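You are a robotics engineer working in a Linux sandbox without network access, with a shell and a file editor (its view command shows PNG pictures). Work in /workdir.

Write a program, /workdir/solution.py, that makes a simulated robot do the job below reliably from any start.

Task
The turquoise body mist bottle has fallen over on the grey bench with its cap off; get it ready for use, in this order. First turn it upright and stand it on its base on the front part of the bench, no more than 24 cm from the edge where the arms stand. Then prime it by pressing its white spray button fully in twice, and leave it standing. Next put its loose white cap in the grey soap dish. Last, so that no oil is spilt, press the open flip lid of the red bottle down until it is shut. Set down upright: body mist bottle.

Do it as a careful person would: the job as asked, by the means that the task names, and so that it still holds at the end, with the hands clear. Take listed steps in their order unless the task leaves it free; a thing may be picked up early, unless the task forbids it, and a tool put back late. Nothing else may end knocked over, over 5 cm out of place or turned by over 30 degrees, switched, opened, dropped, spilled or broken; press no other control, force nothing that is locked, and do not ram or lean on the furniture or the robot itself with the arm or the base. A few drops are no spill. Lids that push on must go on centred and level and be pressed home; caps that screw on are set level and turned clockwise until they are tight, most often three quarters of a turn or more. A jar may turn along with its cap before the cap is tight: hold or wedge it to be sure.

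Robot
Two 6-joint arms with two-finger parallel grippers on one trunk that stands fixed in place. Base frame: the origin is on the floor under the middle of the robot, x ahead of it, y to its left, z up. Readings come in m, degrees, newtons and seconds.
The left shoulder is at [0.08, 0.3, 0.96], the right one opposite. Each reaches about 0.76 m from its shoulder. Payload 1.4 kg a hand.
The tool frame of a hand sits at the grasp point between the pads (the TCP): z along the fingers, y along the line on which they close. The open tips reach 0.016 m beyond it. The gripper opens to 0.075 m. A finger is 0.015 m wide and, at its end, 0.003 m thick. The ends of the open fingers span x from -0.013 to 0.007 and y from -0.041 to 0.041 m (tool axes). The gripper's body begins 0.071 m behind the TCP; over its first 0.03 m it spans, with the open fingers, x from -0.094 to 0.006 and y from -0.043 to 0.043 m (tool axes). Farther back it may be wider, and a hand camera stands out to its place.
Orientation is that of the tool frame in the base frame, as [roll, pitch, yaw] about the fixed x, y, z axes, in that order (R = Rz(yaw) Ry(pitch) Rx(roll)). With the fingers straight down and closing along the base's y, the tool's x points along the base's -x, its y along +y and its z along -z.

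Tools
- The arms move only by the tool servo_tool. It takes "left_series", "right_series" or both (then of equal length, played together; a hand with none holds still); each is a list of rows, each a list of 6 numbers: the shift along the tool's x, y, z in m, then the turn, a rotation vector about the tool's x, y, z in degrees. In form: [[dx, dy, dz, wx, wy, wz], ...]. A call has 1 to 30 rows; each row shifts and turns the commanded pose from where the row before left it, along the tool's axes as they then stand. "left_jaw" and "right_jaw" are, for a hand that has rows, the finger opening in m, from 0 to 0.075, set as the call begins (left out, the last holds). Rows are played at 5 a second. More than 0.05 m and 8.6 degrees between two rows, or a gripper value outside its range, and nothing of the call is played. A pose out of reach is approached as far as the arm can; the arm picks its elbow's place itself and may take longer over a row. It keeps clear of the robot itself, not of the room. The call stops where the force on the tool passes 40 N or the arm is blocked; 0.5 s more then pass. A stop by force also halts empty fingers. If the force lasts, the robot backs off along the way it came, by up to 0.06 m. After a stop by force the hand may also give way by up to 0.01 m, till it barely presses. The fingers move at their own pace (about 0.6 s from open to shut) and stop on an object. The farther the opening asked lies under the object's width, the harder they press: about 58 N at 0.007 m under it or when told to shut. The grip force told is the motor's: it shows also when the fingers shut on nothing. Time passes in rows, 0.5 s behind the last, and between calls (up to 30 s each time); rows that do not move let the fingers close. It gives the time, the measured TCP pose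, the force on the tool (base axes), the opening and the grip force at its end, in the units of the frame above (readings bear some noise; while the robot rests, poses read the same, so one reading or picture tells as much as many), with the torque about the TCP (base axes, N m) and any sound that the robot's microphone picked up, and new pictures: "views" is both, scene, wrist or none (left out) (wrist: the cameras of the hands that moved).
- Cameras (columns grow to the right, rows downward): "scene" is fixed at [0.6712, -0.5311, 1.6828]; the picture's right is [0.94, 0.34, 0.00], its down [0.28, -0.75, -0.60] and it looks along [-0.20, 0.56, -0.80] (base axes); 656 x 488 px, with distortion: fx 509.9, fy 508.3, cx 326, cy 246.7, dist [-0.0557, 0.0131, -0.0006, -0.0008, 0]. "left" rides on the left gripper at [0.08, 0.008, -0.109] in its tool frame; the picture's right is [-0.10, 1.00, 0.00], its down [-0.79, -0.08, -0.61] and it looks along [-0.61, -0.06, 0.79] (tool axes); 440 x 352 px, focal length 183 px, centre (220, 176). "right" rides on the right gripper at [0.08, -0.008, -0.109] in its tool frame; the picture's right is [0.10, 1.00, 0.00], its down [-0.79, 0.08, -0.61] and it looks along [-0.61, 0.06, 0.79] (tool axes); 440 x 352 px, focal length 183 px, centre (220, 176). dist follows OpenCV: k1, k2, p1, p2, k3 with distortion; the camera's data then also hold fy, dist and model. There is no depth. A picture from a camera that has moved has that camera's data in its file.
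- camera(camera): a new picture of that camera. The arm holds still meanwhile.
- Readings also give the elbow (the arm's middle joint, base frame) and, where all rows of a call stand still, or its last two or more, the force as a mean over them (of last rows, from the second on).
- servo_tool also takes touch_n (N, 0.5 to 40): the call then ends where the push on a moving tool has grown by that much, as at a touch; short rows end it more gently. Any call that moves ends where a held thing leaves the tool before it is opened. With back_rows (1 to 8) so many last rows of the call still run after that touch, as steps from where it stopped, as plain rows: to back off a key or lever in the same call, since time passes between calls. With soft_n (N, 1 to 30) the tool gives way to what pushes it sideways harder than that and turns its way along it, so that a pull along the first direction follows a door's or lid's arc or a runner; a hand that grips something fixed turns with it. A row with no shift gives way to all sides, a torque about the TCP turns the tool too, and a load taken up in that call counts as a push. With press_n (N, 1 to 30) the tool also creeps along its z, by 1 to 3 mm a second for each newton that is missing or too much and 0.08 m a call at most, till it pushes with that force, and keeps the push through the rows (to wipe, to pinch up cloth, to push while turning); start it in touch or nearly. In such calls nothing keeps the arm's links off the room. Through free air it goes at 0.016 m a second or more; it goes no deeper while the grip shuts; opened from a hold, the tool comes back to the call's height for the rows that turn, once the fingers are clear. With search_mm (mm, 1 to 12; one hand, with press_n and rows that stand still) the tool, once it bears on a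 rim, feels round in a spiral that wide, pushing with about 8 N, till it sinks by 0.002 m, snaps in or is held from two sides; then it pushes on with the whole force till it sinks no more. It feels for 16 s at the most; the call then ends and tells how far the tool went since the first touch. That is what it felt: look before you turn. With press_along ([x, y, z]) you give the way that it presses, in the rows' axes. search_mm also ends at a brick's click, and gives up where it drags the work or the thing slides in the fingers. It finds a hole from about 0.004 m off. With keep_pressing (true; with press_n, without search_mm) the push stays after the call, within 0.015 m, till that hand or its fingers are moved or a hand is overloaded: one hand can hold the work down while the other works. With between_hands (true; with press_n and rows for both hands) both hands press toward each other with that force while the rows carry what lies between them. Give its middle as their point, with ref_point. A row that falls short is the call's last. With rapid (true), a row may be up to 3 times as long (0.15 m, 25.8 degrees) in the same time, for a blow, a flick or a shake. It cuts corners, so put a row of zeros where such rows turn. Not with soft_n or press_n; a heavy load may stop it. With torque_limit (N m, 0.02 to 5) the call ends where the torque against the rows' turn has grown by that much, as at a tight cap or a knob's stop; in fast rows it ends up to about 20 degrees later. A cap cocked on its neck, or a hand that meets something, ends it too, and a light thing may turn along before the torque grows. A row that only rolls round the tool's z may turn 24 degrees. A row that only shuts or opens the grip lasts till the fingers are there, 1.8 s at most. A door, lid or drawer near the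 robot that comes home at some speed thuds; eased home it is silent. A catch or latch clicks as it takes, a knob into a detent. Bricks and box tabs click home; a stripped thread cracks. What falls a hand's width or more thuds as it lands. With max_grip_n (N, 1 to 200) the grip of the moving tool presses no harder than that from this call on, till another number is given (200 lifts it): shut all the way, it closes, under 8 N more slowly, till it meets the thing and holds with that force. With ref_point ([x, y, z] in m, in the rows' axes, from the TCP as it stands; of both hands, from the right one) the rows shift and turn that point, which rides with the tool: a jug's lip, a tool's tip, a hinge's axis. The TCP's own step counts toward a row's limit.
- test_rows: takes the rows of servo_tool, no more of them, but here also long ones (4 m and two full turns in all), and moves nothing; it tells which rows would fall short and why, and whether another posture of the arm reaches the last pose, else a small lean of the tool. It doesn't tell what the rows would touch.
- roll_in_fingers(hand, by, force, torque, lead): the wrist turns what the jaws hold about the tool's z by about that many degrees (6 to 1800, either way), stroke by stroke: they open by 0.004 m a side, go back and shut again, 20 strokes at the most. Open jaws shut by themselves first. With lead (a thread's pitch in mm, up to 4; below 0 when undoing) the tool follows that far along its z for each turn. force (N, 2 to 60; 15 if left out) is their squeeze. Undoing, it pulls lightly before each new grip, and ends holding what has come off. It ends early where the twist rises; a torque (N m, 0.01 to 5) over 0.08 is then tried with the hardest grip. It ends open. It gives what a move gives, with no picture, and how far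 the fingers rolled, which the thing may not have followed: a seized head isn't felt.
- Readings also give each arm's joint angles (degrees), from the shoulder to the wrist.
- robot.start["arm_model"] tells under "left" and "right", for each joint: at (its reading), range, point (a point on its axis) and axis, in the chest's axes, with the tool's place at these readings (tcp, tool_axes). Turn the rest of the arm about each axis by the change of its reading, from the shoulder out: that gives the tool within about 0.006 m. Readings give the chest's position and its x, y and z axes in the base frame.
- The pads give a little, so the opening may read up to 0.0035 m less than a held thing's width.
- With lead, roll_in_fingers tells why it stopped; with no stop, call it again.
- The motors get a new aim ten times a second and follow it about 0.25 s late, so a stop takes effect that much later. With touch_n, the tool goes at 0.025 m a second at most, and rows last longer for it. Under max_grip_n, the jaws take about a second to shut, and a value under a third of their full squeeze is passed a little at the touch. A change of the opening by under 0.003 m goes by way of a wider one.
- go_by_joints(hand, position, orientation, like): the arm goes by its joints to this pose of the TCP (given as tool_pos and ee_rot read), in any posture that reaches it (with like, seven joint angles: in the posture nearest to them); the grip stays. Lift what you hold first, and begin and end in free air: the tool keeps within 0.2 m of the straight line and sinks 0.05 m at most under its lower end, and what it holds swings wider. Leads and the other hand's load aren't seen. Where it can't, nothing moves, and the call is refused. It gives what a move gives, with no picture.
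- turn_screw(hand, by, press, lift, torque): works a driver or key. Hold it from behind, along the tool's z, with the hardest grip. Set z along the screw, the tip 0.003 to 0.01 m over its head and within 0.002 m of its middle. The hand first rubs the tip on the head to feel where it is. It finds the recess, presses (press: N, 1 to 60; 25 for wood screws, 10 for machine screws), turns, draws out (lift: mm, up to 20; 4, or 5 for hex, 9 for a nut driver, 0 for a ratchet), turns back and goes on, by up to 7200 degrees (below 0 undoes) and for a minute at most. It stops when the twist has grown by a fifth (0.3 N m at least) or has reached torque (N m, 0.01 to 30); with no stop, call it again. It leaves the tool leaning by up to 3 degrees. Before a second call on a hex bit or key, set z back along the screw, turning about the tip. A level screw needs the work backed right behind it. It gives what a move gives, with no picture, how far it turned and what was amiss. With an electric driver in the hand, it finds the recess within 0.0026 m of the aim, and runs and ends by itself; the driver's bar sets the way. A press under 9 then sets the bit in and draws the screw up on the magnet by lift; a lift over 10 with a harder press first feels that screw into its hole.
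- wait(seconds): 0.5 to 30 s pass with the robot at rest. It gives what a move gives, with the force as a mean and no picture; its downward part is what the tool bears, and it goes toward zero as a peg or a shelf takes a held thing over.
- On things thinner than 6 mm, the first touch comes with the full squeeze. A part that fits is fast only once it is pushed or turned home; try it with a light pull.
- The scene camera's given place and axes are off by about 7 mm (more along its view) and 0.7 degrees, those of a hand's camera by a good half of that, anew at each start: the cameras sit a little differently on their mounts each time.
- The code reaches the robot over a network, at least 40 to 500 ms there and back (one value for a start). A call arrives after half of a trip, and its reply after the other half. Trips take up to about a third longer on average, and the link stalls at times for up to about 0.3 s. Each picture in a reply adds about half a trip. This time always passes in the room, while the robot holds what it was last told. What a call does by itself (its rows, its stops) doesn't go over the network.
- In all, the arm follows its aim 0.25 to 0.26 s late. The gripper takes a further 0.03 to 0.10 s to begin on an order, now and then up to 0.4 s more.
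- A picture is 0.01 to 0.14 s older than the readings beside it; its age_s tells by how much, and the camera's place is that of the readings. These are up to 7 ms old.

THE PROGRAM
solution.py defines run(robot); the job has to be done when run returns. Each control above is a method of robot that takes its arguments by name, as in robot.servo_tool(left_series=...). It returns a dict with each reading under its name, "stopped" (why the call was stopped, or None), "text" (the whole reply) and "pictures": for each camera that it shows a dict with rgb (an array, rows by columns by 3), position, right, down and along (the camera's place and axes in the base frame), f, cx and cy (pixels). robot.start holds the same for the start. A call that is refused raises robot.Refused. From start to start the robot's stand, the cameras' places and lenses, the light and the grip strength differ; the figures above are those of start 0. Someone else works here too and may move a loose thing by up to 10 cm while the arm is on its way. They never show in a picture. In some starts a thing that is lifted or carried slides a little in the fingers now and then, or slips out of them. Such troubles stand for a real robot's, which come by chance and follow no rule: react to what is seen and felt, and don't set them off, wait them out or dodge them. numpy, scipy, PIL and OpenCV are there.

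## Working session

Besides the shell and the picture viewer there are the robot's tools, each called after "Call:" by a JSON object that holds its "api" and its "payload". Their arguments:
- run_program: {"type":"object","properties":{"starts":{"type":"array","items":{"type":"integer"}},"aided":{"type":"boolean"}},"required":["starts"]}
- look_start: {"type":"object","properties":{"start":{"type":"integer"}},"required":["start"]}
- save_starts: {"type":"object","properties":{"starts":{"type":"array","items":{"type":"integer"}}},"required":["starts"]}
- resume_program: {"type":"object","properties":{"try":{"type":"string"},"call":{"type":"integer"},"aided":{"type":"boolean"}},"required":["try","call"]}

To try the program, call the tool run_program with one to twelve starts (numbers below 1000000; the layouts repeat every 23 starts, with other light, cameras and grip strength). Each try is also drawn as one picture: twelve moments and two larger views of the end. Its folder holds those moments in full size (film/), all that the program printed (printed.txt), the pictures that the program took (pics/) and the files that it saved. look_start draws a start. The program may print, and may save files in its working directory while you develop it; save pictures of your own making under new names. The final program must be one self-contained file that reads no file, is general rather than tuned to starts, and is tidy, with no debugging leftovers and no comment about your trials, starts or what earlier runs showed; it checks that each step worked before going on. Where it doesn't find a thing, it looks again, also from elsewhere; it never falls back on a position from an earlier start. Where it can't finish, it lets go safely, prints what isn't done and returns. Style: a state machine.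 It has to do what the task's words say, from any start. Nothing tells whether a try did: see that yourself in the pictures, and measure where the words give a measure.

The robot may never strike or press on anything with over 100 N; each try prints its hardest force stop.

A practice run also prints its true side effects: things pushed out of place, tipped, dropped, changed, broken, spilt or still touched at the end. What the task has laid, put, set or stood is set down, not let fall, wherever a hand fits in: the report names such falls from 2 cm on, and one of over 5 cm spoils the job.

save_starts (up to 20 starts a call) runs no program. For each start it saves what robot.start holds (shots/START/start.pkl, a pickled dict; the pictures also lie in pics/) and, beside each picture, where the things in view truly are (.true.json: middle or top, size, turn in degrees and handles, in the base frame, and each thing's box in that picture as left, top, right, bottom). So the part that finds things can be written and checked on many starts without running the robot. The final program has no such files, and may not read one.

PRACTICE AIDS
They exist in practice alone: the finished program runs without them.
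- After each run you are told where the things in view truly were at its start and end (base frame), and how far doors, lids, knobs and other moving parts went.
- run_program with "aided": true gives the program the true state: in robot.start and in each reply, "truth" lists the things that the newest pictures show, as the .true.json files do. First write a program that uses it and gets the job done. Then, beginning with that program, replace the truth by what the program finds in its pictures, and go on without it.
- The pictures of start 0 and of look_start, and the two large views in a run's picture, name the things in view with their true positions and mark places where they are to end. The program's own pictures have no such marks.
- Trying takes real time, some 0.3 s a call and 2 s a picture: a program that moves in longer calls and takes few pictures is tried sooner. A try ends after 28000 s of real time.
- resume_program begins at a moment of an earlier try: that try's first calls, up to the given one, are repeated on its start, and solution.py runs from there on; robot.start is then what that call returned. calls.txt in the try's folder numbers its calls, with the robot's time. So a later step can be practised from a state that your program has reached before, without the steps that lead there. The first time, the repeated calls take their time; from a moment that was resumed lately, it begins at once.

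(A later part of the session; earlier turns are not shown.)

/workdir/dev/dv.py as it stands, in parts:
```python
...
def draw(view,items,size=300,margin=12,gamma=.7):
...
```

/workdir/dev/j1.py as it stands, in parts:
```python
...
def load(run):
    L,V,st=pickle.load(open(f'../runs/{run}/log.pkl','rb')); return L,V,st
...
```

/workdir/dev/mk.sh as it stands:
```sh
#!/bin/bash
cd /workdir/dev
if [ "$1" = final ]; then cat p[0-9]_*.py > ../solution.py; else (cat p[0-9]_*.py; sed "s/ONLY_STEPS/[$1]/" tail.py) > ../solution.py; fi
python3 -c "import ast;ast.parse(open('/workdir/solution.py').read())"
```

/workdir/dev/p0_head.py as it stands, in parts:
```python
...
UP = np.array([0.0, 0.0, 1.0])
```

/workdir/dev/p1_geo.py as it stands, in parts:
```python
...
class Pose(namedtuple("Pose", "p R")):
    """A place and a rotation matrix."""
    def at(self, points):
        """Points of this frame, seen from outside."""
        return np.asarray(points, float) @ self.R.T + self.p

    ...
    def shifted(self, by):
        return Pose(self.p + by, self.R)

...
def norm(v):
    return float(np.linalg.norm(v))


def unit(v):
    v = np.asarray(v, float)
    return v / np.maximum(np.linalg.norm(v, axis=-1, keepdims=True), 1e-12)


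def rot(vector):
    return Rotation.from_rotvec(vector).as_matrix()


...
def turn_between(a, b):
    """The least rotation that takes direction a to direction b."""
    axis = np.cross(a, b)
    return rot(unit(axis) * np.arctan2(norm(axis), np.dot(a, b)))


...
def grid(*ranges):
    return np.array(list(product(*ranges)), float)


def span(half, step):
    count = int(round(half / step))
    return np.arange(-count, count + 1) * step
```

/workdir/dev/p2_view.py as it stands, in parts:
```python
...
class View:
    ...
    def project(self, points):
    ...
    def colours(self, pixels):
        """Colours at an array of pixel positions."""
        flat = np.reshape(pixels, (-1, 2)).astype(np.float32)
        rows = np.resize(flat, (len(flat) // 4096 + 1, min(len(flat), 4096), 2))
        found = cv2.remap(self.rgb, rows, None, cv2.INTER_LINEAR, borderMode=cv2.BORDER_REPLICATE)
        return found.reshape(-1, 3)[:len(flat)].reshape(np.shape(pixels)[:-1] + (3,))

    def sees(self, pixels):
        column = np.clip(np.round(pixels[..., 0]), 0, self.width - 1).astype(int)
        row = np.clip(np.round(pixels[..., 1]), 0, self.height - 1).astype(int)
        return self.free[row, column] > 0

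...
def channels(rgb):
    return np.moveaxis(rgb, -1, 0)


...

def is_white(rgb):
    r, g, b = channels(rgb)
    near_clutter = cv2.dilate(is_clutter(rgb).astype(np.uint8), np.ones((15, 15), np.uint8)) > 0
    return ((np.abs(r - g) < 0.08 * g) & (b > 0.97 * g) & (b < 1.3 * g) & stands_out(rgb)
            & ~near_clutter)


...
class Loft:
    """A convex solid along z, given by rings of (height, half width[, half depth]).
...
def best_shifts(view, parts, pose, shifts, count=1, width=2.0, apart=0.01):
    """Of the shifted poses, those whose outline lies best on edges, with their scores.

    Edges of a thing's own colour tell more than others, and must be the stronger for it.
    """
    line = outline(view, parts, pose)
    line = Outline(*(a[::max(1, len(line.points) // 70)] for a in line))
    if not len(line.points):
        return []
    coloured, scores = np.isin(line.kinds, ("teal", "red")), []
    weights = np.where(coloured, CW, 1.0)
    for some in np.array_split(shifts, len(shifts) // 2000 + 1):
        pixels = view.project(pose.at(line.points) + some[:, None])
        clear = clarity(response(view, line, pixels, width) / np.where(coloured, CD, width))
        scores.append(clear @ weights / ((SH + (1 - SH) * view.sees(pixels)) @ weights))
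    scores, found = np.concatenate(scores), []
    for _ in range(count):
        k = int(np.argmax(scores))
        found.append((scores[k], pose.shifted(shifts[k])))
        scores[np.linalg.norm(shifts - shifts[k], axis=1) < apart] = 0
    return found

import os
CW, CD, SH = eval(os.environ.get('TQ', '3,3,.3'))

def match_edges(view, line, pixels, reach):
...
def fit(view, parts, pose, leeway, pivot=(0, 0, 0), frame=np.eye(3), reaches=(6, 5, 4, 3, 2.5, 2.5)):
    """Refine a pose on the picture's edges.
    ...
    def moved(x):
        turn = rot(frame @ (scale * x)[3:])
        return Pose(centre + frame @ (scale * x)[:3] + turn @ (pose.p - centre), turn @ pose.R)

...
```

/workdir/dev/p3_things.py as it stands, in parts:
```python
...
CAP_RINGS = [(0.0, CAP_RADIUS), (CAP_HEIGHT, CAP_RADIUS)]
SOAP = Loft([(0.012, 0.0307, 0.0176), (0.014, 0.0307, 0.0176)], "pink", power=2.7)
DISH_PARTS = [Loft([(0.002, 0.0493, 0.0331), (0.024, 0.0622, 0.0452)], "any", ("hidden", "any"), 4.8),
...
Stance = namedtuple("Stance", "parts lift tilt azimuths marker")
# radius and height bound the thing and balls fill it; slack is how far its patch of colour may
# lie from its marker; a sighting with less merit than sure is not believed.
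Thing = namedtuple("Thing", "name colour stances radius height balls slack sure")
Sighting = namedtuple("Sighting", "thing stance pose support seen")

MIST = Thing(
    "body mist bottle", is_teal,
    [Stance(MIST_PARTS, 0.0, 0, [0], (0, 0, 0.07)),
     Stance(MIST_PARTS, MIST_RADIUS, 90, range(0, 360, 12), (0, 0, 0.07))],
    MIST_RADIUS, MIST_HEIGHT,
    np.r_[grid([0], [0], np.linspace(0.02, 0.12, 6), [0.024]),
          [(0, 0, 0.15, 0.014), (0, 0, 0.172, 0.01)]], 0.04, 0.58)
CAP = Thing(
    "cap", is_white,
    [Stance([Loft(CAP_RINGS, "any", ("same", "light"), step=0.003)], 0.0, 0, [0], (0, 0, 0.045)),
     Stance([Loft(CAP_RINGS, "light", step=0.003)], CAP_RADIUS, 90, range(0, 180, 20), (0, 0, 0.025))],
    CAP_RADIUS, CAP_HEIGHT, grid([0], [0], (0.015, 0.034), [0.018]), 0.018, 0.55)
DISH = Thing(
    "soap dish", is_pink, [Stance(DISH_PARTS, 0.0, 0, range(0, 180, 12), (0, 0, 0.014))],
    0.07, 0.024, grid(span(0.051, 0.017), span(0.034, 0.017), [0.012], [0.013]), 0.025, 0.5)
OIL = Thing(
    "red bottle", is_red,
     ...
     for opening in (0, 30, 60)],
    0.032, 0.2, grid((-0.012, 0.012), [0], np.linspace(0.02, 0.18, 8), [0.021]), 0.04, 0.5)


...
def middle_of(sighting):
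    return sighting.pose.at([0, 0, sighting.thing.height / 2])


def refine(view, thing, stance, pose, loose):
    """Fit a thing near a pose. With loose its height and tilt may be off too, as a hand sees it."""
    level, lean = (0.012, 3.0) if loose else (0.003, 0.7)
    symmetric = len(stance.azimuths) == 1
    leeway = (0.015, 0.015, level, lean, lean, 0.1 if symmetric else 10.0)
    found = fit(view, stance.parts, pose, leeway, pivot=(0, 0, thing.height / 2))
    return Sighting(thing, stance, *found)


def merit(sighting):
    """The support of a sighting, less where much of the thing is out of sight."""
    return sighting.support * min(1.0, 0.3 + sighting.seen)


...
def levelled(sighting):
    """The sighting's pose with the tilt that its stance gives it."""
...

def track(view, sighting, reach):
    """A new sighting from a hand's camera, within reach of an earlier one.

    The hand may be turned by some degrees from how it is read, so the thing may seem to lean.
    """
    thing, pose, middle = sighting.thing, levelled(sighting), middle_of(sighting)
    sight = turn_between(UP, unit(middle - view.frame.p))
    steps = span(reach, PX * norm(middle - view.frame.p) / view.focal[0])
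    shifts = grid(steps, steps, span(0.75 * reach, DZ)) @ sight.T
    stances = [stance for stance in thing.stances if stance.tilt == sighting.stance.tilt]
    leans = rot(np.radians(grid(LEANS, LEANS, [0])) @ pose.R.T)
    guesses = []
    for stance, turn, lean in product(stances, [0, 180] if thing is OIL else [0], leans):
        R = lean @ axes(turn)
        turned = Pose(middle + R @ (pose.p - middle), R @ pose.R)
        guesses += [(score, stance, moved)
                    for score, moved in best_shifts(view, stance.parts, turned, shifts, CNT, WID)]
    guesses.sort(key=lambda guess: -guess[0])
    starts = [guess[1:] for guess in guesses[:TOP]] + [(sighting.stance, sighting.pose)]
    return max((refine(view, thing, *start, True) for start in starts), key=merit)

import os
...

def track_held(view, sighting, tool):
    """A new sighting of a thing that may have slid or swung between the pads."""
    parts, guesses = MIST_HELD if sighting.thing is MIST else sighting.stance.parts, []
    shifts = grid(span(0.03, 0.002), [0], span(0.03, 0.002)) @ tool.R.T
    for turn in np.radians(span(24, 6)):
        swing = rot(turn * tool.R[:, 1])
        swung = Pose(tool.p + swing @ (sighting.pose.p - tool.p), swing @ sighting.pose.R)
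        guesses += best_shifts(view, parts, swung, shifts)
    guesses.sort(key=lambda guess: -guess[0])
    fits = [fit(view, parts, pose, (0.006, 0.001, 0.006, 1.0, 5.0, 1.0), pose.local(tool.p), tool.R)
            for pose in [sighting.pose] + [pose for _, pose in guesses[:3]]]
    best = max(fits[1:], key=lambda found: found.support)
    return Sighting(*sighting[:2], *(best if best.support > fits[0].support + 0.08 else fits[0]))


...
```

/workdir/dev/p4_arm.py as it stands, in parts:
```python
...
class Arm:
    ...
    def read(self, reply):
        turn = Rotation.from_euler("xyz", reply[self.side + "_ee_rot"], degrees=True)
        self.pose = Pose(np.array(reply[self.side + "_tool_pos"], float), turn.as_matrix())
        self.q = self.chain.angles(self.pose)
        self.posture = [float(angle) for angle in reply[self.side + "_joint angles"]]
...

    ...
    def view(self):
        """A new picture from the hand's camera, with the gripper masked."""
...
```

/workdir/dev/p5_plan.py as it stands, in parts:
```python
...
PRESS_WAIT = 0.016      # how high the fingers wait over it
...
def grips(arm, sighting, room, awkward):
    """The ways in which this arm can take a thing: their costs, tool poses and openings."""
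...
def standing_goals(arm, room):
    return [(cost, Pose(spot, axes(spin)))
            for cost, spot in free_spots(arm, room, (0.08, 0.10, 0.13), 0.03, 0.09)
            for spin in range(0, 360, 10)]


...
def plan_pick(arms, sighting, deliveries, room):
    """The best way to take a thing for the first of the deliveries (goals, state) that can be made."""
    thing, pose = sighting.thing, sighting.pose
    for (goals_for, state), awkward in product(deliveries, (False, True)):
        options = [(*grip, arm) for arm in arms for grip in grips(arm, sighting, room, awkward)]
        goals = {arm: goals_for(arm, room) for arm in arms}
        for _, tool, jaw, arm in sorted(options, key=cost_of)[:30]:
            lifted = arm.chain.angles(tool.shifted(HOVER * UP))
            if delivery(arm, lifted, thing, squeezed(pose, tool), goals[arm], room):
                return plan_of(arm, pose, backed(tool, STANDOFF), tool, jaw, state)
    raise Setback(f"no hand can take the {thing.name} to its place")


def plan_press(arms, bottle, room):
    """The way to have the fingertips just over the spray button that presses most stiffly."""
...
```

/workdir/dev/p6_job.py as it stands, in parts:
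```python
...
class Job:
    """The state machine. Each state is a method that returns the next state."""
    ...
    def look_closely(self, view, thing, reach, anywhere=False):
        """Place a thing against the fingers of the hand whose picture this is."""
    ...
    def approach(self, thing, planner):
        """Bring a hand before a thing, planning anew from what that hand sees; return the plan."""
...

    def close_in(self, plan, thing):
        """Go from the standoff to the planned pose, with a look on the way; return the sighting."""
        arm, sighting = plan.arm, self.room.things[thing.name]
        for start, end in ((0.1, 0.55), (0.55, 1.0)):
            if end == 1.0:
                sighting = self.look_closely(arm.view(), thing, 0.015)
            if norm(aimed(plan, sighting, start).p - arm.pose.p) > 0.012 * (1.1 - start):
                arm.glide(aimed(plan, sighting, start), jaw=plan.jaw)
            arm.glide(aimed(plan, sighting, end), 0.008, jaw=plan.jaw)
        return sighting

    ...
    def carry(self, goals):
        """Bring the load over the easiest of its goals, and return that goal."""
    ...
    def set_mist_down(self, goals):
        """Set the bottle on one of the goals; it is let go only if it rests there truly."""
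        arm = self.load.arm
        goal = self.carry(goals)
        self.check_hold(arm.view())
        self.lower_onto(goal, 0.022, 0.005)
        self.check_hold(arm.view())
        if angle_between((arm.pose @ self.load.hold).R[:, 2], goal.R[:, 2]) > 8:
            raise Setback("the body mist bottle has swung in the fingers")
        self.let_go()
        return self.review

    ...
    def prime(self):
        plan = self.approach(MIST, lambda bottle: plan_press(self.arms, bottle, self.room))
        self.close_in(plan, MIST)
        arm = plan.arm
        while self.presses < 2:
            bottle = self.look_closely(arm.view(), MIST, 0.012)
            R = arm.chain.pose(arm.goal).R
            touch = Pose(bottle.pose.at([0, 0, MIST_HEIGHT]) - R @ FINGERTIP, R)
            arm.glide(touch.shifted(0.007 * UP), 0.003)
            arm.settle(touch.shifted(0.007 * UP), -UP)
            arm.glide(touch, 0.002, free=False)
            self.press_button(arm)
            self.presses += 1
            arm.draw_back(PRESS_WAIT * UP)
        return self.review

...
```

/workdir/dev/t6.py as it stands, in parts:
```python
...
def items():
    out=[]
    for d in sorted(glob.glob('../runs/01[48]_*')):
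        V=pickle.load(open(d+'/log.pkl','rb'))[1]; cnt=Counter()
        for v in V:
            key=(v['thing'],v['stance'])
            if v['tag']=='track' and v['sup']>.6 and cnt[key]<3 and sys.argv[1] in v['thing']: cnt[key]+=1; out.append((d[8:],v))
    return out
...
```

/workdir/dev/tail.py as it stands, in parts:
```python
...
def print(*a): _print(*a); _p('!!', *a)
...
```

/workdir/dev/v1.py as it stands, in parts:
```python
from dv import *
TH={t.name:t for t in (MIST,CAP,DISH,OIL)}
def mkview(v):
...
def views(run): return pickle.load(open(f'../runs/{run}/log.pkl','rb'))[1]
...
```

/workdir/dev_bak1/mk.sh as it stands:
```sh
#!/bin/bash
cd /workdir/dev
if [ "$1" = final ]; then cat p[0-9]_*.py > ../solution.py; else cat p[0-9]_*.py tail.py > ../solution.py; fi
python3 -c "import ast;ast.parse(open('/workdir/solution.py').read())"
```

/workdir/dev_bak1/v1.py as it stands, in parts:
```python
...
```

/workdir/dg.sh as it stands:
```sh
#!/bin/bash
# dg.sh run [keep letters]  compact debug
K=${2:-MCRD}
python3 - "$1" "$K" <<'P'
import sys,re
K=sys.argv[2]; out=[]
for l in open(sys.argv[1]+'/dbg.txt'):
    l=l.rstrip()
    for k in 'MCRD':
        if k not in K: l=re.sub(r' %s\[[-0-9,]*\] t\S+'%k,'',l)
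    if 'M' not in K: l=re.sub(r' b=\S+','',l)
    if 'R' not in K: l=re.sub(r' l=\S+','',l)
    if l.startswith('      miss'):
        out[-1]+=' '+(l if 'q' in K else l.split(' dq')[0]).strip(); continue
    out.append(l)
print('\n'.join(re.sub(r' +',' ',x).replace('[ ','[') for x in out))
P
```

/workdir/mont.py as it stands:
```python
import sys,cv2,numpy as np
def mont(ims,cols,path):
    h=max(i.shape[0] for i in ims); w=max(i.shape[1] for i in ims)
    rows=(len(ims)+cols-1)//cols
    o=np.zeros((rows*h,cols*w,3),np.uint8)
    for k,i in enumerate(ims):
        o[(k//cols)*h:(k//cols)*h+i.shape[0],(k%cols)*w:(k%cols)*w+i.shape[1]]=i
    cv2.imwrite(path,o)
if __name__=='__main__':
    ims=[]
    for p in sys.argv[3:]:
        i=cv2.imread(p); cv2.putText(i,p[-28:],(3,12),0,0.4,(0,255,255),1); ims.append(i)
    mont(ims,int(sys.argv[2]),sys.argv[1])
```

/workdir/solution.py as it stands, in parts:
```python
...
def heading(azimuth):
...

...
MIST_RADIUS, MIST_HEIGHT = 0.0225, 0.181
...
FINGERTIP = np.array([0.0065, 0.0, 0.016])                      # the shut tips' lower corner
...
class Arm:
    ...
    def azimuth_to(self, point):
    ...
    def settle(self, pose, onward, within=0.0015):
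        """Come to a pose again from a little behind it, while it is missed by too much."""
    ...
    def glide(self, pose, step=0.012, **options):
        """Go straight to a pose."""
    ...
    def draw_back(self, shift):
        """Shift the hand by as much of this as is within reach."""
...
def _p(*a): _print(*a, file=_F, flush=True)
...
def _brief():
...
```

```bash
cd /workdir/dev; python3 - <<'E'
s=open('p2_view.py').read()
s=s.replace("np.where(coloured, CW, 1.0)","np.where(coloured, 3.0, 1.0)").replace("np.where(coloured, CD, width)","np.where(coloured, 3.0, width)").replace("((SH + (1 - SH) * view.sees(pixels)) @ weights)","((0.3 + 0.7 * view.sees(pixels)) @ weights)")
s=s.replace('''import os
CW, CD, SH = eval(os.environ.get('TQ', '3,3,.3'))
''','')
open('p2_view.py','w').write(s)
s=open('p3_things.py').read()
a=s.index('def track(view'); b=s.index('def track_held')
s=s[:a]+'''def track(view, sighting, reach):
    """A new sighting from a hand's camera, within reach of an earlier one.

    The hand may be turned by some degrees from how it is read, which shows on a long thing.
    """
    thing, pose, middle = sighting.thing, levelled(sighting), middle_of(sighting)
    sight = turn_between(UP, unit(middle - view.frame.p))
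    steps = span(reach, 2.5 * norm(middle - view.frame.p) / view.focal[0])
    shifts = grid(steps, steps, span(0.75 * reach, 0.007)) @ sight.T
    stances = [stance for stance in thing.stances if stance.tilt == sighting.stance.tilt]
    guesses = []
    for stance, turn in product(stances, rot(np.radians(thing.turns) @ pose.R.T)):
        turned = Pose(middle + turn @ (pose.p - middle), turn @ pose.R)
        guesses += [(score, stance, moved) for score, moved
                    in best_shifts(view, stance.parts, turned, shifts, 3, 2.4)]
    guesses.sort(key=lambda guess: -guess[0])
    starts = [guess[1:] for guess in guesses[:10]] + [(sighting.stance, sighting.pose)]
    return max((refine(view, thing, *start, True) for start in starts), key=merit)


'''+s[b:]
s=s.replace('''# radius and height bound the thing and balls fill it; slack is how far its patch of colour may
# lie from its marker; a sighting with less merit than sure is not believed.
Thing = namedtuple("Thing", "name colour stances radius height balls slack sure")''','''# radius and height bound the thing and balls fill it; slack is how far its patch of colour may
# lie from its marker; a sighting with less merit than sure is not believed; turns are rotation
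# vectors by which it may differ from an earlier sighting.
Thing = namedtuple("Thing", "name colour stances radius height balls slack sure turns")''')
s=s.replace("(0, 0, 0.172, 0.01)]], 0.04, 0.58)","(0, 0, 0.172, 0.01)]],\n    0.04, 0.58, grid(span(4, 4), span(4, 4), [0]))")
s=s.replace("[0.018]), 0.018, 0.55)","[0.018]), 0.018, 0.55, [(0, 0, 0)])")
s=s.replace("[0.013]), 0.025, 0.5)","[0.013]),\n    0.025, 0.5, grid([0], [0], span(5, 5)))")
s=s.replace("[0.021]), 0.04, 0.5)","[0.021]),\n    0.04, 0.5, grid([0], [0], (0, 180)))")
open('p3_things.py','w').write(s)
E
cat > t7.py <<'E'
from dv import *
from v1 import mkview,TH,views
ims=[]
for run,n in (('014_start0',58),('014_start1',101),('018_start5',95),('018_start7',61)):
    v=[x for x in views(run) if x['n']==n and x['tag']=='track'][0]; w=mkview(v); P=Pose(*v['pose']); th=CAP; st=th.stances[0]
    ref=Sighting(th,st,P,0,1); rs=np.random.RandomState(1); worst=ref
    for k in range(12):
        o=track(w,ref._replace(pose=P.shifted(rs.uniform(-1,1,3)*[.025,.025,.02])),.04)
        if norm(o.pose.p-P.p)>norm(worst.pose.p-P.p): worst=o
    print(run,((worst.pose.p-P.p)*1000).round(),worst.support,worst.seen,v['sup'])
    ims+= [draw(w,[(st.parts,P),(st.parts,worst.pose)],400,40)]
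mont(ims,4,'../tmp/a.png')
E
python3 t7.py
```

```text
014_start0 [22. 62. 26.] 0.7229334893608139 0.6285714285714286 0.6530846606137823
014_start1 [-33. -17.  57.] 0.7183780092415327 0.6625 0.7258034190653749
018_start5 [-5. -2.  1.] 0.5892304715098017 1.0 0.6135265604106844
018_start7 [ 52. -66.  20.] 0.6431596469360588 0.8 0.7943322957000442
```

View /workdir/tmp/a.png

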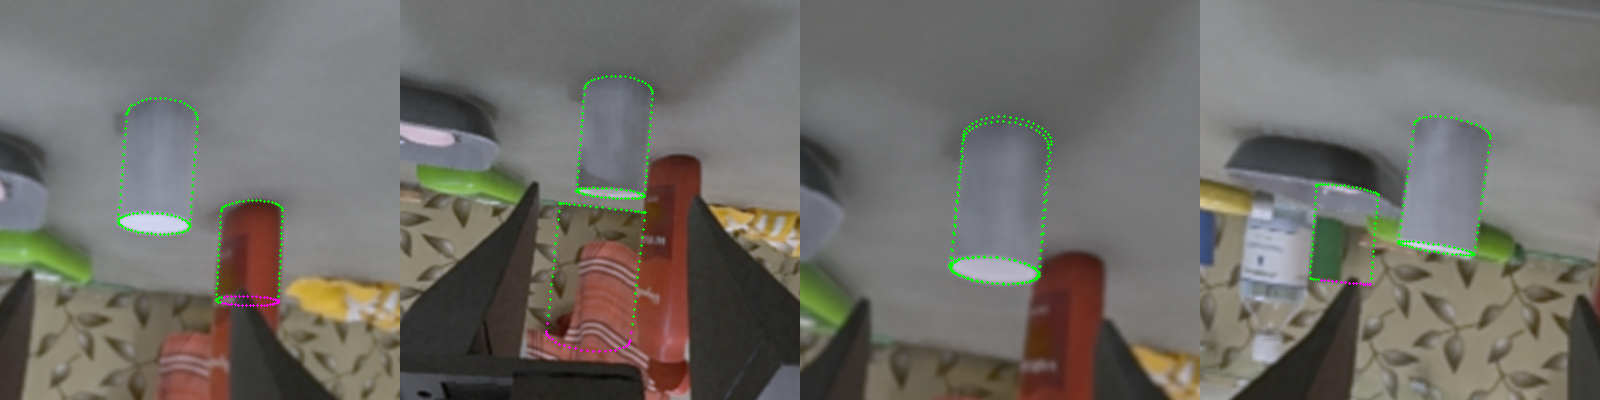

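```bash
cd /workdir/dev; python3 - <<'E'
s=open('p3_things.py').read()
s=s.replace('''    found = fit(view, stance.parts, pose, leeway, pivot=(0, 0, thing.height / 2))
    return Sighting(thing, stance, *found)
''','''    pose, support, seen = fit(view, stance.parts, pose, leeway, pivot=(0, 0, thing.height / 2))
    if thing is CAP:
        pixels = view.project(pose.at(CAP_INSIDE))
        support *= np.mean(is_pale(view.colours(pixels)) | ~view.sees(pixels))
    return Sighting(thing, stance, pose, support, seen)
''')
s=s.replace('''SOAP = Loft(''','''CAP_INSIDE = grid(span(0.006, 0.006), span(0.006, 0.006), np.linspace(0.008, 0.04, 5))
SOAP = Loft(''')
s=s.replace("turned, shifts, 3, 2.4)]","turned, shifts, 3 + 7 // len(thing.turns), 2.4)]")
open('p3_things.py','w').write(s)
s=open('p2_view.py').read()
s=s.replace('''def is_white(rgb):''','''def is_pale(rgb):
    r, g, b = channels(rgb)
    return (np.abs(r - g) < 0.15 * g) & (b > 0.9 * g) & (b < 1.4 * g)


def is_white(rgb):''')
open('p2_view.py','w').write(s)
E
export OMP_NUM_THREADS=1 OPENBLAS_NUM_THREADS=1; sed -i "s/v\['sup'\]>.6/v['sup']>.5/" t6.py; for t in cap dish red; do python3 t6.py $t; done
```

```text
018_start5 95 st 0 sup0.61 1/0.60 0/0.61 46/0.46 5/0.59
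018_start7 61 st 0 sup0.79 69/0.64 87/0.72 0/0.80 0/0.81
018_start7 87 st 0 sup0.83 0/0.83 0/0.83 70/0.57 0/0.83
bad 5 of 52 time 0.33
018_start5 102 st 0 sup0.52 9/0.53 1/0.53 0/0.53 0/0.52
018_start6 76 st 0 sup0.52 2/0.52 7/0.50 0/0.52 8/0.50
bad 3 of 8 time 0.89
014_start0 81 st 2 sup0.55 4/0.56 1/0.54 0/0.55 0/0.55
018_start6 95 st 2 sup0.62 1/0.62 1/0.62 6/0.53 1/0.62
bad 2 of 56 time 1.56
```

```bash
cd /workdir/dev; sed -i "s/(('014_start0',58),('014_start1',101),('018_start5',95),('018_start7',61))/(('018_start7',87),('018_start5',95),('018_start7',61))/; s/mont(ims,4/mont(ims,3/" t7.py; python3 t7.py; grep -h "track soap\|search soap" ../runs/01[48]_*/dbg.txt | awk '{print $1,$5,$6}' | sort | uniq -c | awk '{printf "%s ",$0}' | cut -c1-1500;  grep -h "track soap" ../runs/01[48]_*/dbg.txt
```

```text
018_start7 [ 10. -79.  22.] 0.7018003049627917 1.0 0.8297043698935098
018_start5 [-5. -2.  1.] 0.5892304715098017 1.0 0.6135265604106844
018_start7 [-47. -44.  30.] 0.6746448791764323 0.717948717948718 0.7943322957000442
      1 search sup0.28 seen0.99       1 search sup0.38 seen1.00       1 search sup0.42 seen1.00       1 search sup0.48 seen1.00       1 search sup0.49 seen1.00       1 search sup0.50 seen1.00       6 search sup0.53 seen1.00       1 search sup0.54 seen1.00       1 search sup0.62 seen1.00       9 search sup0.63 seen1.00      10 search sup0.64 seen1.00      11 search sup0.65 seen1.00      17 search sup0.66 seen1.00       7 search sup0.67 seen1.00       7 search sup0.68 seen1.00       3 search sup0.69 seen1.00       1 search sup0.75 seen1.00       2 search sup0.76 seen1.00       1 track sup0.49 seen0.84       1 track sup0.49 seen1.00       1 track sup0.50 seen0.96       1 track sup0.52 seen0.99       1 track sup0.52 seen1.00 
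    track soap dish st0 sup0.50 seen0.96 p[ 680. -255.  840.] tilt1.7 az3 err[ 10.6  -4.6 -10.5]
    track soap dish st0 sup0.49 seen0.84 p[ 729. -200.  863.] tilt2.4 az4 err[ 8.2 -0.1 12.8]
    track soap dish st0 sup0.49 seen1.00 p[ 671. -202.  864.] tilt0.2 az6 err[ 1.1 -1.9 13.9]
    track soap dish st0 sup0.52 seen0.99 p[ 672. -195.  855.] tilt0.5 az4 err[1.8 4.6 5.3]
    track soap dish st0 sup0.52 seen1.00 p[ 671. -249.  860.] tilt2.9 az-177 err[1.2 0.5 9.8]
```

View /workdir/tmp/a.png

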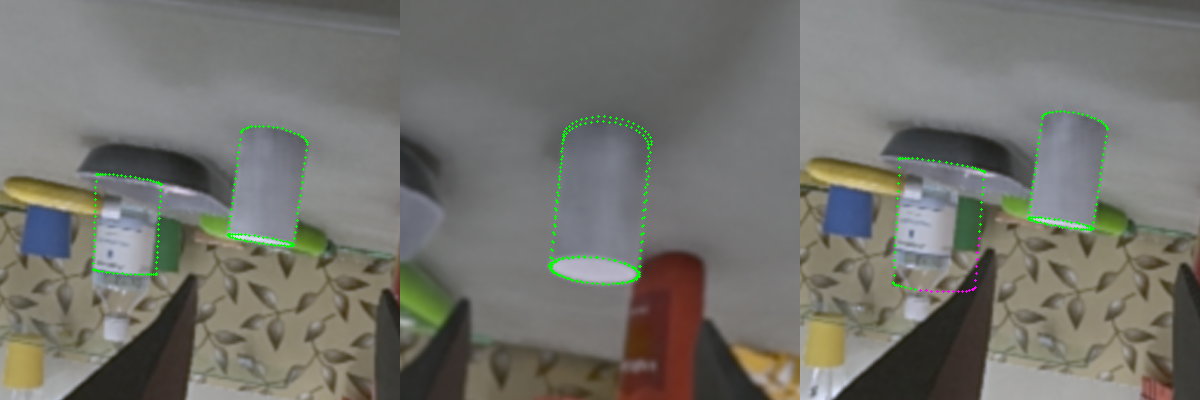

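```bash
cd /workdir/dev; python3 - <<'E'
s=open('p3_things.py').read()
a=s.index('def track(view'); b=s.index('def track_held')
s=s[:a]+'''def track(view, sighting, reach):
    """A new sighting from a hand's camera, within reach of an earlier one and rather near than far.

    The hand may be turned by some degrees from how it is read, which shows on a long thing.
    """
    thing, pose, middle = sighting.thing, levelled(sighting), middle_of(sighting)
    sight = turn_between(UP, unit(middle - view.frame.p))
    steps = span(reach, 2.5 * norm(middle - view.frame.p) / view.focal[0])
    shifts = grid(steps, steps, span(0.75 * reach, 0.007)) @ sight.T
    stances = [stance for stance in thing.stances if stance.tilt == sighting.stance.tilt]

    def nearness(point):
        return 1 - 0.08 * (norm(point - middle) / reach) ** 2

    guesses = []
    for stance, turn in product(stances, rot(np.radians(thing.turns) @ pose.R.T)):
        turned = Pose(middle + turn @ (pose.p - middle), turn @ pose.R)
        found = best_shifts(view, stance.parts, turned, shifts, 3 + 40 // len(thing.turns), 2.4)
        guesses += [(score * nearness(middle + moved.p - turned.p), stance, moved) for score, moved in found]
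    guesses.sort(key=lambda guess: -guess[0])
    starts = [guess[1:] for guess in guesses[:12]] + [(sighting.stance, sighting.pose)]
    return max((refine(view, thing, *start, True) for start in starts),
               key=lambda seen: merit(seen) * nearness(middle_of(seen)))


'''+s[b:]
open('p3_things.py','w').write(s)
E
export OMP_NUM_THREADS=1 OPENBLAS_NUM_THREADS=1; for t in cap red mist; do python3 t6.py $t; done; python3 v1.py 420 018_start2:dish 018_start5:dish 018_start6:dish 014_start1:dish
```

```text
018_start5 95 st 0 sup0.61 1/0.60 0/0.61 9/0.56 5/0.59
018_start7 61 st 0 sup0.79 66/0.49 3/0.71 0/0.80 0/0.81
bad 4 of 52 time 0.29
014_start0 81 st 2 sup0.55 4/0.56 1/0.54 0/0.55 0/0.55
018_start6 95 st 2 sup0.62 1/0.62 1/0.62 6/0.53 1/0.62
bad 2 of 56 time 1.81
018_start3 10 st 1 sup0.50 6/0.69 6/0.70 6/0.70 6/0.69
bad 4 of 180 time 1.86
```

View /workdir/tmp/a.png

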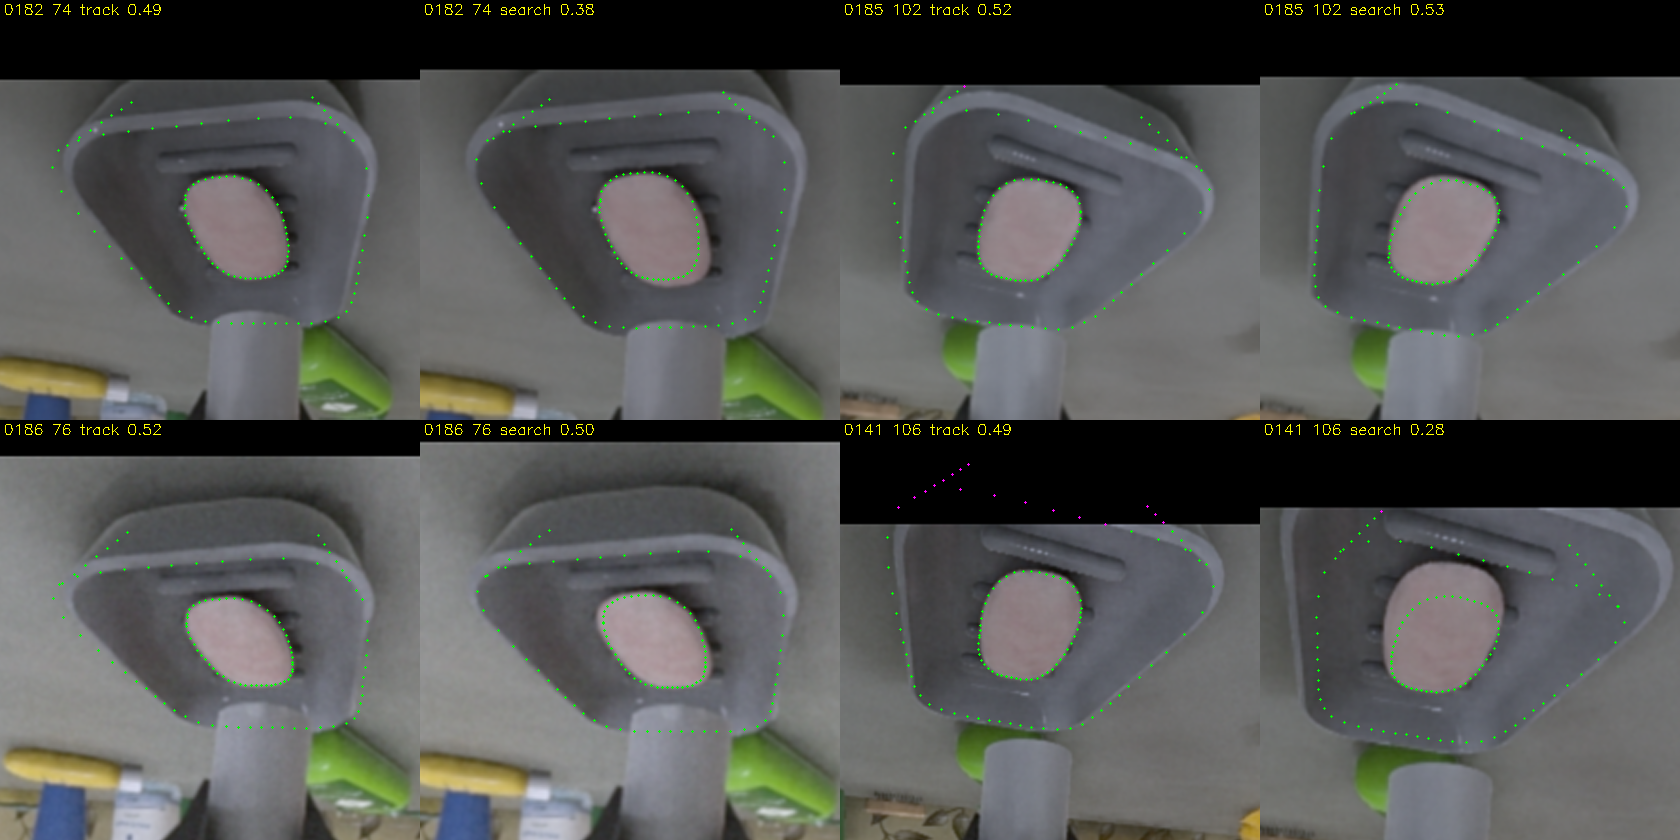

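```bash
cd /workdir; ./dg.sh runs/018_start4 M | sed -n 8,52p | cut -c1-190; ./dg.sh runs/018_start7 C | grep -n "pick_cap" | head -3; ./dg.sh runs/018_start7 C | awk '/pick_cap/{f=1} f' | head -30 | cut -c1-170
```

```text
 track body mist bottle st1 sup0.85 seen0.97 p[679. 229. 851.] tilt86.3 az178 err[-1.2 1.9 -15.3]
 8 t19 pick_mist/take/close_in/glide l n6 [557.6 232.5 923.3] g75.0 | M[599,230,872] t90 b=-0.0 miss [0.2 -1. -0.4]
 9 t21 pick_mist/take/close_in/glide l n10 [579.4 231.8 889.4] g75.0 | M[599,230,872] t90 b=-0.0 miss [-1.2 -0.8 -1.1]
 track body mist bottle st1 sup0.68 seen1.00 p[683. 231. 854.] tilt86.2 az178 err[3.6 4.3 -12.6]
 11 t24 pick_mist/take/close_in/glide l n5 [584.6 233.2 893.1] g75.0 | M[599,230,872] t90 b=-0.0 miss [-0.8 -1.7 -0.1]
 12 t26 pick_mist/take/close_in/glide l n10 [607.9 233.5 860.8] g75.0 | M[599,230,872] t90 b=-0.0 miss [-0.7 -0.6 0.8]
 13 t29 pick_mist/take/grip l n6 [610.6 233.3 861.5] g44.0 | M[599,229,872] t90 b=-0.0
 14 t31 pick_mist/take/glide l n8 [603.7 232.6 870.8] g44.0 | M[592,230,880] t87 b=-0.0 miss [-6.9 -0.7 -15.7]
 15 t34 pick_mist/take/settle l n12 [609.8 232.8 886.5] g44.0 | M[598,230,896] t90 b=-0.0 miss [-0.8 -0.5 0. ]
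 16 t42 stand_mist/set_mist_down/carry l n30 [608.1 236.5 953.4] g44.0 | M[593,234,962] t10 b=-0.0
 17 t43 stand_mist/set_mist_down/carry l n2 [608. 236.4 953.3] g44.0 | M[593,234,962] t10 b=-0.0 miss [2.3 -2. 2.9]
 held body mist bottle st1 sup0.61 seen0.85 p[611. 238. 872.] tilt3.0 az-152 err[14.6 2.4 -9.1]
 slid [-2.4 -0.7 6.2] swung 4.0
 19 t46 stand_mist/set_mist_down/lower_onto/glide l n6 [606.9 238.1 943.2] g44.0 | M[592,233,952] t7 b=-0.0 miss [-0.1 -1.8 0.2]
 20 t47 stand_mist/set_mist_down/lower_onto/lower/glide l n5 [607.4 236.2 938.8] g44.0 | M[593,232,947] t7 b=-0.0 miss [0.5 -1.9 0.6]
 21 t49 stand_mist/set_mist_down/lower_onto/lower/glide l n5 [608.4 236.6 935.4] g44.0 | M[594,232,944] t7 b=-0.0 miss [1.5 -1.5 2.2]
 22 t51 stand_mist/set_mist_down/lower_onto/lower/glide l n5 [607.9 237.4 931.1] g44.0 | M[593,232,940] t7 b=-0.0 miss [1. -0.7 2.9]
 23 t53 stand_mist/set_mist_down/lower_onto/lower/glide l n5 [607.6 237.3 924.2] g44.0 | M[593,232,933] t7 b=-0.0 miss [0.7 -0.8 1. ]
 24 t54 stand_mist/set_mist_down/lower_onto/lower/glide l n5 [608.4 237.7 924.1] g44.0 | M[594,232,933] t8 b=-0.0 miss [1.5 -0.4 5.9]
 25 t56 stand_mist/set_mist_down/lower_onto/lower/glide l n5 [608.9 237.8 924. ] g44.0 | M[595,232,933] t8 b=-0.0 miss [2. -0.3 10.8]
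 held body mist bottle st1 sup0.65 seen0.84 p[610. 238. 843.] tilt1.0 az167 err[13.7 5.9 -9.5]
 slid [0.1 0.4 0.3] swung 0.2
 27 t59 stand_mist/set_mist_down/let_go/grip l n6 [610.2 237.4 922.8] g74.9 | M[606,230,931] t0 b=-0.0
 28 t62 stand_mist/set_mist_down/let_go/draw_back l n14 [588.2 198.5 971.7] g74.9 | M[606,230,931] t0 b=-0.0 miss [2.6 1.3 1.8]
 29 t69 review/park/travel l n30 [349.2 333.2 935. ] g74.9 | M[606,230,931] t0 b=-0.0
 30 t71 review/park/travel l n5 [343.8 331.1 933.9] g74.9 | M[606,230,931] t0 b=-0.0 miss [3.8 1.1 3.9]
 search body mist bottle st0 sup0.75 seen1.00 p[614. 240. 846.] tilt0.8 az-0 err[7.9 8.7 -3.6]
 search red bottle st2 sup0.80 seen1.00 p[729. -1. 848.] tilt0.7 az1 err[8. 7.8 -2.4]
 search soap dish st0 sup0.68 seen1.00 p[729. -193. 849.] tilt0.1 az0 err[8.9 7.4 -1.1]
 search cap st0 sup0.68 seen1.00 p[630. -105. 850.] tilt0.1 az-0 err[9.8 5.2 0.4]
 32 t77 prime/approach/travel l n17 [560.4 245.7 1098.7] g0.0 | M[606,230,931] t0 b=-0.0 miss [0.4 2.9 2.2]
 track body mist bottle st0 sup0.75 seen0.68 p[597. 235. 829.] tilt4.2 az0 err[-3.5 3.2 -21.5]
 34 t80 prime/close_in/glide l n7 [566.5 237.8 1081. ] g0.0 | M[606,230,931] t0 b=-0.0 miss [-1.1 2.6 2.1]
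 35 t82 prime/close_in/glide l n8 [585.4 232.6 1059.5] g0.0 | M[606,230,931] t0 b=-0.0 miss [-1.8 -0.2 -1. ]
 track body mist bottle st0 sup0.77 seen0.81 p[595. 236. 836.] tilt5.9 az0 err[-3.4 3.6 -14.8]
 37 t84 prime/close_in/glide l n5 [591.1 233.5 1067.2] g0.0 | M[606,230,931] t0 b=-0.0 miss [-0.2 1. 0.2]
!! prime: the left arm cannot reach that far
 38 t87 recover/draw_back l n10 [575. 233.9 1098.4] g0.0 | M[606,230,931] t0 b=-0.0 miss [3.8 -2. -9.8]
 39 t92 review/park/travel l n23 [340.6 328.8 933.9] g0.0 | M[606,230,931] t0 b=-0.0 miss [0.6 -1.2 3.9]
 search body mist bottle st0 sup0.74 seen1.00 p[615. 239. 847.] tilt0.8 az-0 err[8. 8.4 -3.4]
 search red bottle st2 sup0.80 seen1.00 p[728. -1. 848.] tilt0.7 az1 err[8. 7.8 -2.4]
 search soap dish st0 sup0.68 seen1.00 p[729. -193. 849.] tilt0.2 az-180 err[8.9 7.4 -1. ]
 search cap st0 sup0.68 seen1.00 p[630. -105. 850.] tilt0.1 az0 err[9.8 5.2 0.4]
 41 t98 prime/approach/travel l n17 [559.3 243.4 1099.1] g0.0 | M[606,230,931] t0 b=-0.0 miss [-0.7 0.7 2.5]
 track body mist bottle st0 sup0.76 seen0.69 p[595. 236. 829.] tilt5.0 az0 err[-4.6 3.8 -21.4]
69: 60 t140 pick_cap/take/approach/travel r n24 [542.1 -80.8 929.3] g64.0 | C[620,-110,874] t0 miss [-0.4 -0.9 1.1]
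71: 62 t144 pick_cap/take/close_in/glide r n11 [557.8 -93.5 940.6] g64.0 | C[620,-110,874] t0 miss [0.2 0.7 -0.4]
72: 63 t147 pick_cap/take/close_in/glide r n10 [587.7 -100.5 916.9] g64.0 | C[620,-110,874] t0 miss [-0.3 -0.4 2. ]
 60 t140 pick_cap/take/approach/travel r n24 [542.1 -80.8 929.3] g64.0 | C[620,-110,874] t0 miss [-0.4 -0.9 1.1]
 track cap st0 sup0.79 seen1.00 p[621. -104. 856.] tilt6.0 az-0 err[-0.7 4.6 6.4]
 62 t144 pick_cap/take/close_in/glide r n11 [557.8 -93.5 940.6] g64.0 | C[620,-110,874] t0 miss [0.2 0.7 -0.4]
 63 t147 pick_cap/take/close_in/glide r n10 [587.7 -100.5 916.9] g64.0 | C[620,-110,874] t0 miss [-0.3 -0.4 2. ]
 track cap st0 sup0.85 seen1.00 p[622. -107. 856.] tilt4.5 az-0 err[1.2 1.8 6.6]
 65 t150 pick_cap/take/close_in/glide r n10 [621. -108.6 890.3] g64.0 | C[620,-110,874] t0 miss [0.3 0.1 1.2]
 66 t154 pick_cap/take/grip r n6 [623.8 -108. 890.7] g32.2 | C[620,-110,875] t2
 67 t157 pick_cap/take/glide r n8 [623.8 -108.6 908.6] g32.2 | C[620,-110,892] t3 miss [0. -0.6 -7.1]
!! place_cap: there is no way to set the cap down as it is held
 68 t159 recover r n5 [623.9 -108.6 908.9] g32.2 | C[620,-110,892] t3
 69 t161 recover/draw_back r n7 [624.5 -108.7 928.8] g32.2 | C[620,-110,912] t3 miss [0.6 -0.1 -0.1]
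!! place_cap: there is no way to set the cap down as it is held
 70 t162 recover r n5 [624.5 -108.7 929. ] g32.2 | C[620,-110,912] t3
 71 t165 recover/draw_back r n7 [624.7 -108.6 952.1] g32.2 | C[620,-110,936] t3 miss [0.2 0.1 3.1]
!! place_cap: there is no way to set the cap down as it is held
 72 t166 recover r n5 [624.8 -108.6 952.3] g32.2 | C[621,-110,936] t3
 73 t169 put_back r n10 [620.7 -109.8 919.5] g32.2 | C[617,-110,903] t2 miss [-0.3 -1. -5.8]
 74 t171 put_back/lower/glide r n5 [620.9 -109.6 916.2] g32.2 | C[617,-110,900] t2 miss [0.2 0.2 1.7]
 75 t173 put_back/lower/glide r n5 [621. -109.6 913. ] g32.2 | C[617,-110,897] t2 miss [0.3 0.2 3.5]
 76 t175 put_back/lower/glide r n5 [621.7 -109.1 910. ] g32.2 | C[618,-110,894] t2 miss [1. 0.7 5.5]
 77 t176 put_back/lower/glide r n5 [621.7 -108.9 905.7] g32.2 | C[618,-110,890] t2 miss [1. 0.9 6.2]
 78 t178 put_back/lower/glide r n5 [621.3 -109.7 900.5] g32.2 | C[617,-110,885] t2 miss [0.6 0.1 6. ]
 79 t180 put_back/lower/glide r n5 [622.3 -109. 896.3] g32.2 | C[619,-110,880] t2 miss [1.6 0.8 6.8]
 80 t182 put_back/lower/glide r n5 [621.5 -108.9 891.1] g32.2 | C[618,-110,875] t2 miss [0.8 0.9 6.6]
 81 t183 put_back/lower/glide r n5 [623.1 -108.7 890.8] g32.2 | C[620,-110,875] t2 miss [2.4 1.1 11.3]
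 82 t186 put_back/let_go/grip r n6 [622.7 -109.5 886.6] g64.2 | C[620,-109,874] t0
 83 t189 put_back/let_go/draw_back r n13 [577.1 -103.8 934.9] g64.2 | C[620,-109,874] t0 miss [0.4 0. 0.2]
 84 t195 review/park/travel r n28 [340. -329.5 931.7] g64.2 | C[620,-109,874] t0 miss [0. 0.5 1.7]
 search body mist bottle st0 sup0.74 seen1.00 p[608. 269. 849.] tilt0.4 az-0 err[-2.6 22.2 -0.7]
 search red bottle st2 sup0.76 seen1.00 p[719. 8. 850.] tilt0.3 az-1 err[-1.1 18.1 -0.1]
```

```bash
cd /workdir/dev; cat > t8.py <<'E'
from dv import *
for d in sorted(glob.glob('../runs/01[48]_*'))+['../runs/016_start1']:
    L,V,st,*_=pickle.load(open(d+'/log.pkl','rb'))
    T=[v for v in V if v['tag']=='track' and v['thing']==MIST.name and v['sup']>.6]
    pick=[np.degrees(np.arcsin(v['pose'][1][2,2])).round(1).item() for v in T if v['stance']==1][:3]
    up=[np.degrees(v['pose'][1][:2,2]).round(1).tolist() for v in T if v['stance']==0][:2]
    for i,(n,where,name,k,r,Tr) in enumerate(L):
        if where.endswith('set_mist_down/let_go/grip'):
            A=L[i-1][5]['body mist bottle'];B=Tr['body mist bottle']; h=[v for v in V if v['tag']=='held' and v['n']<n][-1]
            s='left' if 'left_series' in k else 'right'; R=Rotation.from_euler('xyz',r[s+'_ee_rot'],degrees=True).as_matrix()
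            print(d[8:],'pick',pick,'upright',up,'read lean',np.degrees(h['pose'][1][:2,2]).round(1),'true t',A['tilt'],'lean~',(-np.degrees((np.array(B['centre'])-A['centre'])[:2]/.081)).round(0),'z',R[:,2].round(2)); break
E
python3 t8.py
```

```text
014_start0 pick [-0.2, -0.2] upright [[2.2, -2.2], [2.5, -2.3]] read lean [-1.  -0.5] true t 2 lean~ [-1.  1.] z [ 0.27  0.73 -0.63]
014_start1 pick [-0.6, -0.8] upright [[1.1, 0.1], [1.4, 0.4]] read lean [-1.2  1. ] true t 1 lean~ [-0. -0.] z [ 0.29  0.77 -0.57]
014_start2 pick [-1.3, -1.2] upright [[2.2, -0.8], [1.8, -0.9]] read lean [-1.3 -1.5] true t 0 lean~ [-0.  1.] z [ 0.3  -0.76 -0.58]
018_start2 pick [-1.2, -1.0] upright [[1.0, -1.0], [2.0, -1.0]] read lean [-1.1  0.4] true t 3 lean~ [-3.  1.] z [ 0.29  0.77 -0.57]
018_start3 pick [-5.0] upright [[-4.0, -0.5], [-1.3, -0.9]] read lean [-2.1  0. ] true t 4 lean~ [2. 3.] z [ 0.32 -0.82 -0.48]
018_start4 pick [3.7, 3.8] upright [[3.9, -1.5], [5.6, -1.7]] read lean [-1.   0.2] true t 8 lean~ [-8.  1.] z [ 0.41  0.67 -0.62]
018_start5 pick [-0.1, -0.0] upright [[1.6, 2.8], [2.7, 2.5]] read lean [-1.2  0.7] true t 2 lean~ [-0. -2.] z [ 0.29  0.77 -0.57]
018_start6 pick [-0.4, -0.4] upright [[2.1, 1.9], [2.7, 1.7]] read lean [-1.4 -0.8] true t 3 lean~ [-3. -2.] z [ 0.3  -0.75 -0.59]
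018_start7 pick [-1.9, -2.3] upright [[-1.4, -1.7], [-0.1, -1.9]] read lean [-0.9 -2. ] true t 1 lean~ [ 1. -0.] z [ 0.3  -0.77 -0.57]
016_start1 pick [-0.6, -0.8, -0.5] upright [[0.7, 0.1], [1.0, 0.2]] read lean [-0.2  0.8] true t 1 lean~ [ 1. -0.] z [ 0.29  0.77 -0.57]
```

```bash
cd /workdir/dev; python3 - <<'E'
s=open('p6_job.py').read()
s=s.replace('''    def close_in(self, plan, thing):
        """Go from the standoff to the planned pose, with a look on the way; return the sighting."""''','''    def close_in(self, plan, thing, planner=None):
        """Go from the standoff to the planned pose, with a look on the way; return the sighting."""''')
s=s.replace('''                sighting = self.look_closely(arm.view(), thing, 0.015)
''','''                sighting = self.look_closely(arm.view(), thing, 0.015)
                plan = planner(sighting._replace(pose=levelled(sighting))) if planner else plan
''')
s=s.replace('''        self.close_in(plan, MIST)
        arm = plan.arm
''','''        arm = plan.arm
        self.close_in(plan, MIST, lambda bottle: plan_press([arm], bottle, self.room))
''')
s=s.replace('''        arm = self.load.arm
        goal = self.carry(goals)
''','''        arm, taken = self.load.arm, self.load.sighting
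        # The bottle rested on the bench: the lean that it was seen with is the error of the hand's readings.
        skew = taken.pose.R @ levelled(taken).R.T
        goal = self.carry([(cost, Pose(goal.p, skew @ goal.R)) for cost, goal in goals])
''')
open('p6_job.py','w').write(s)
s=open('p5_plan.py').read()
s=s.replace('''    for (goals_for, state), awkward in product(deliveries, (False, True)):
        options = [(*grip, arm) for arm in arms for grip in grips(arm, sighting, room, awkward)]
        goals = {arm: goals_for(arm, room) for arm in arms}
''','''    for (goals_for, state), spare, awkward in product(deliveries, (0.025, 0.008), (False, True)):
        options = [(*grip, arm) for arm in arms for grip in grips(arm, sighting, room, awkward)]
        goals = {arm: [(cost, goal.shifted(spare * heading(arm.azimuth_to(goal.p))))
                       for cost, goal in goals_for(arm, room)] for arm in arms}
''')
s=s.replace('''    """The best way to take a thing for the first of the deliveries (goals, state) that can be made."""''','''    """The best way to take a thing for the first of the deliveries (goals, state) that can be made.

    Some reach is kept spare, since a goal may turn out to be farther than it was seen.
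    """''')
s=s.replace("(0.08, 0.10, 0.13), 0.03, 0.09)","(0.065, 0.08, 0.10, 0.13), 0.03, 0.09)")
open('p5_plan.py','w').write(s)
E
cat > x_aim.py <<'E'

def _prime(self):
    plan = self.approach(MIST, lambda bottle: plan_press(self.arms, bottle, self.room))
    arm = plan.arm
    self.close_in(plan, MIST, lambda bottle: plan_press([arm], bottle, self.room))
    R = arm.chain.pose(arm.goal).R
    for dx in (-3, -7, -11, -15, 1, 4, 7, 10):
        bottle = self.look_closely(arm.view(), MIST, 0.012)
        button = bottle.pose.at([0, 0, MIST_HEIGHT])
        touch = Pose(button - R @ FINGERTIP + 0.001 * dx * heading(arm.azimuth_to(button)), R)
        arm.glide(touch.shifted(0.009 * UP), 0.003)
        arm.settle(touch.shifted(0.009 * UP), -UP)
        arm.glide(touch.shifted(0.005 * UP), 0.002, free=False)
        a = 1000 * (arm.pose.at(FINGERTIP) - button)
        arm.glide(touch.shifted(-0.004 * UP), 0.002, free=False)
        b = 1000 * (arm.pose.at(FINGERTIP) - button)
        v = arm.view(); s = track(v, bottle, 0.008); self.robot.camera(camera='scene')
        _p('PROBE', dx, 'above', a.round(1), 'down', b.round(1), 'seen', (1000 * (arm.pose.at(FINGERTIP) - s.pose.at([0, 0, MIST_HEIGHT]))).round(1), 'sup %.2f' % s.support, _brief()[:34])
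        arm.glide(touch.shifted(0.008 * UP), 0.004, free=False)
        arm.draw_back(button + PRESS_WAIT * UP - arm.pose.at(FINGERTIP))
    self.presses = 2
    return self.review
_prime.__name__ = 'prime'
Job.prime = _prime
E
./mk.sh 0,1; cat x_aim.py >> ../solution.py
```

```text
(no output)
```

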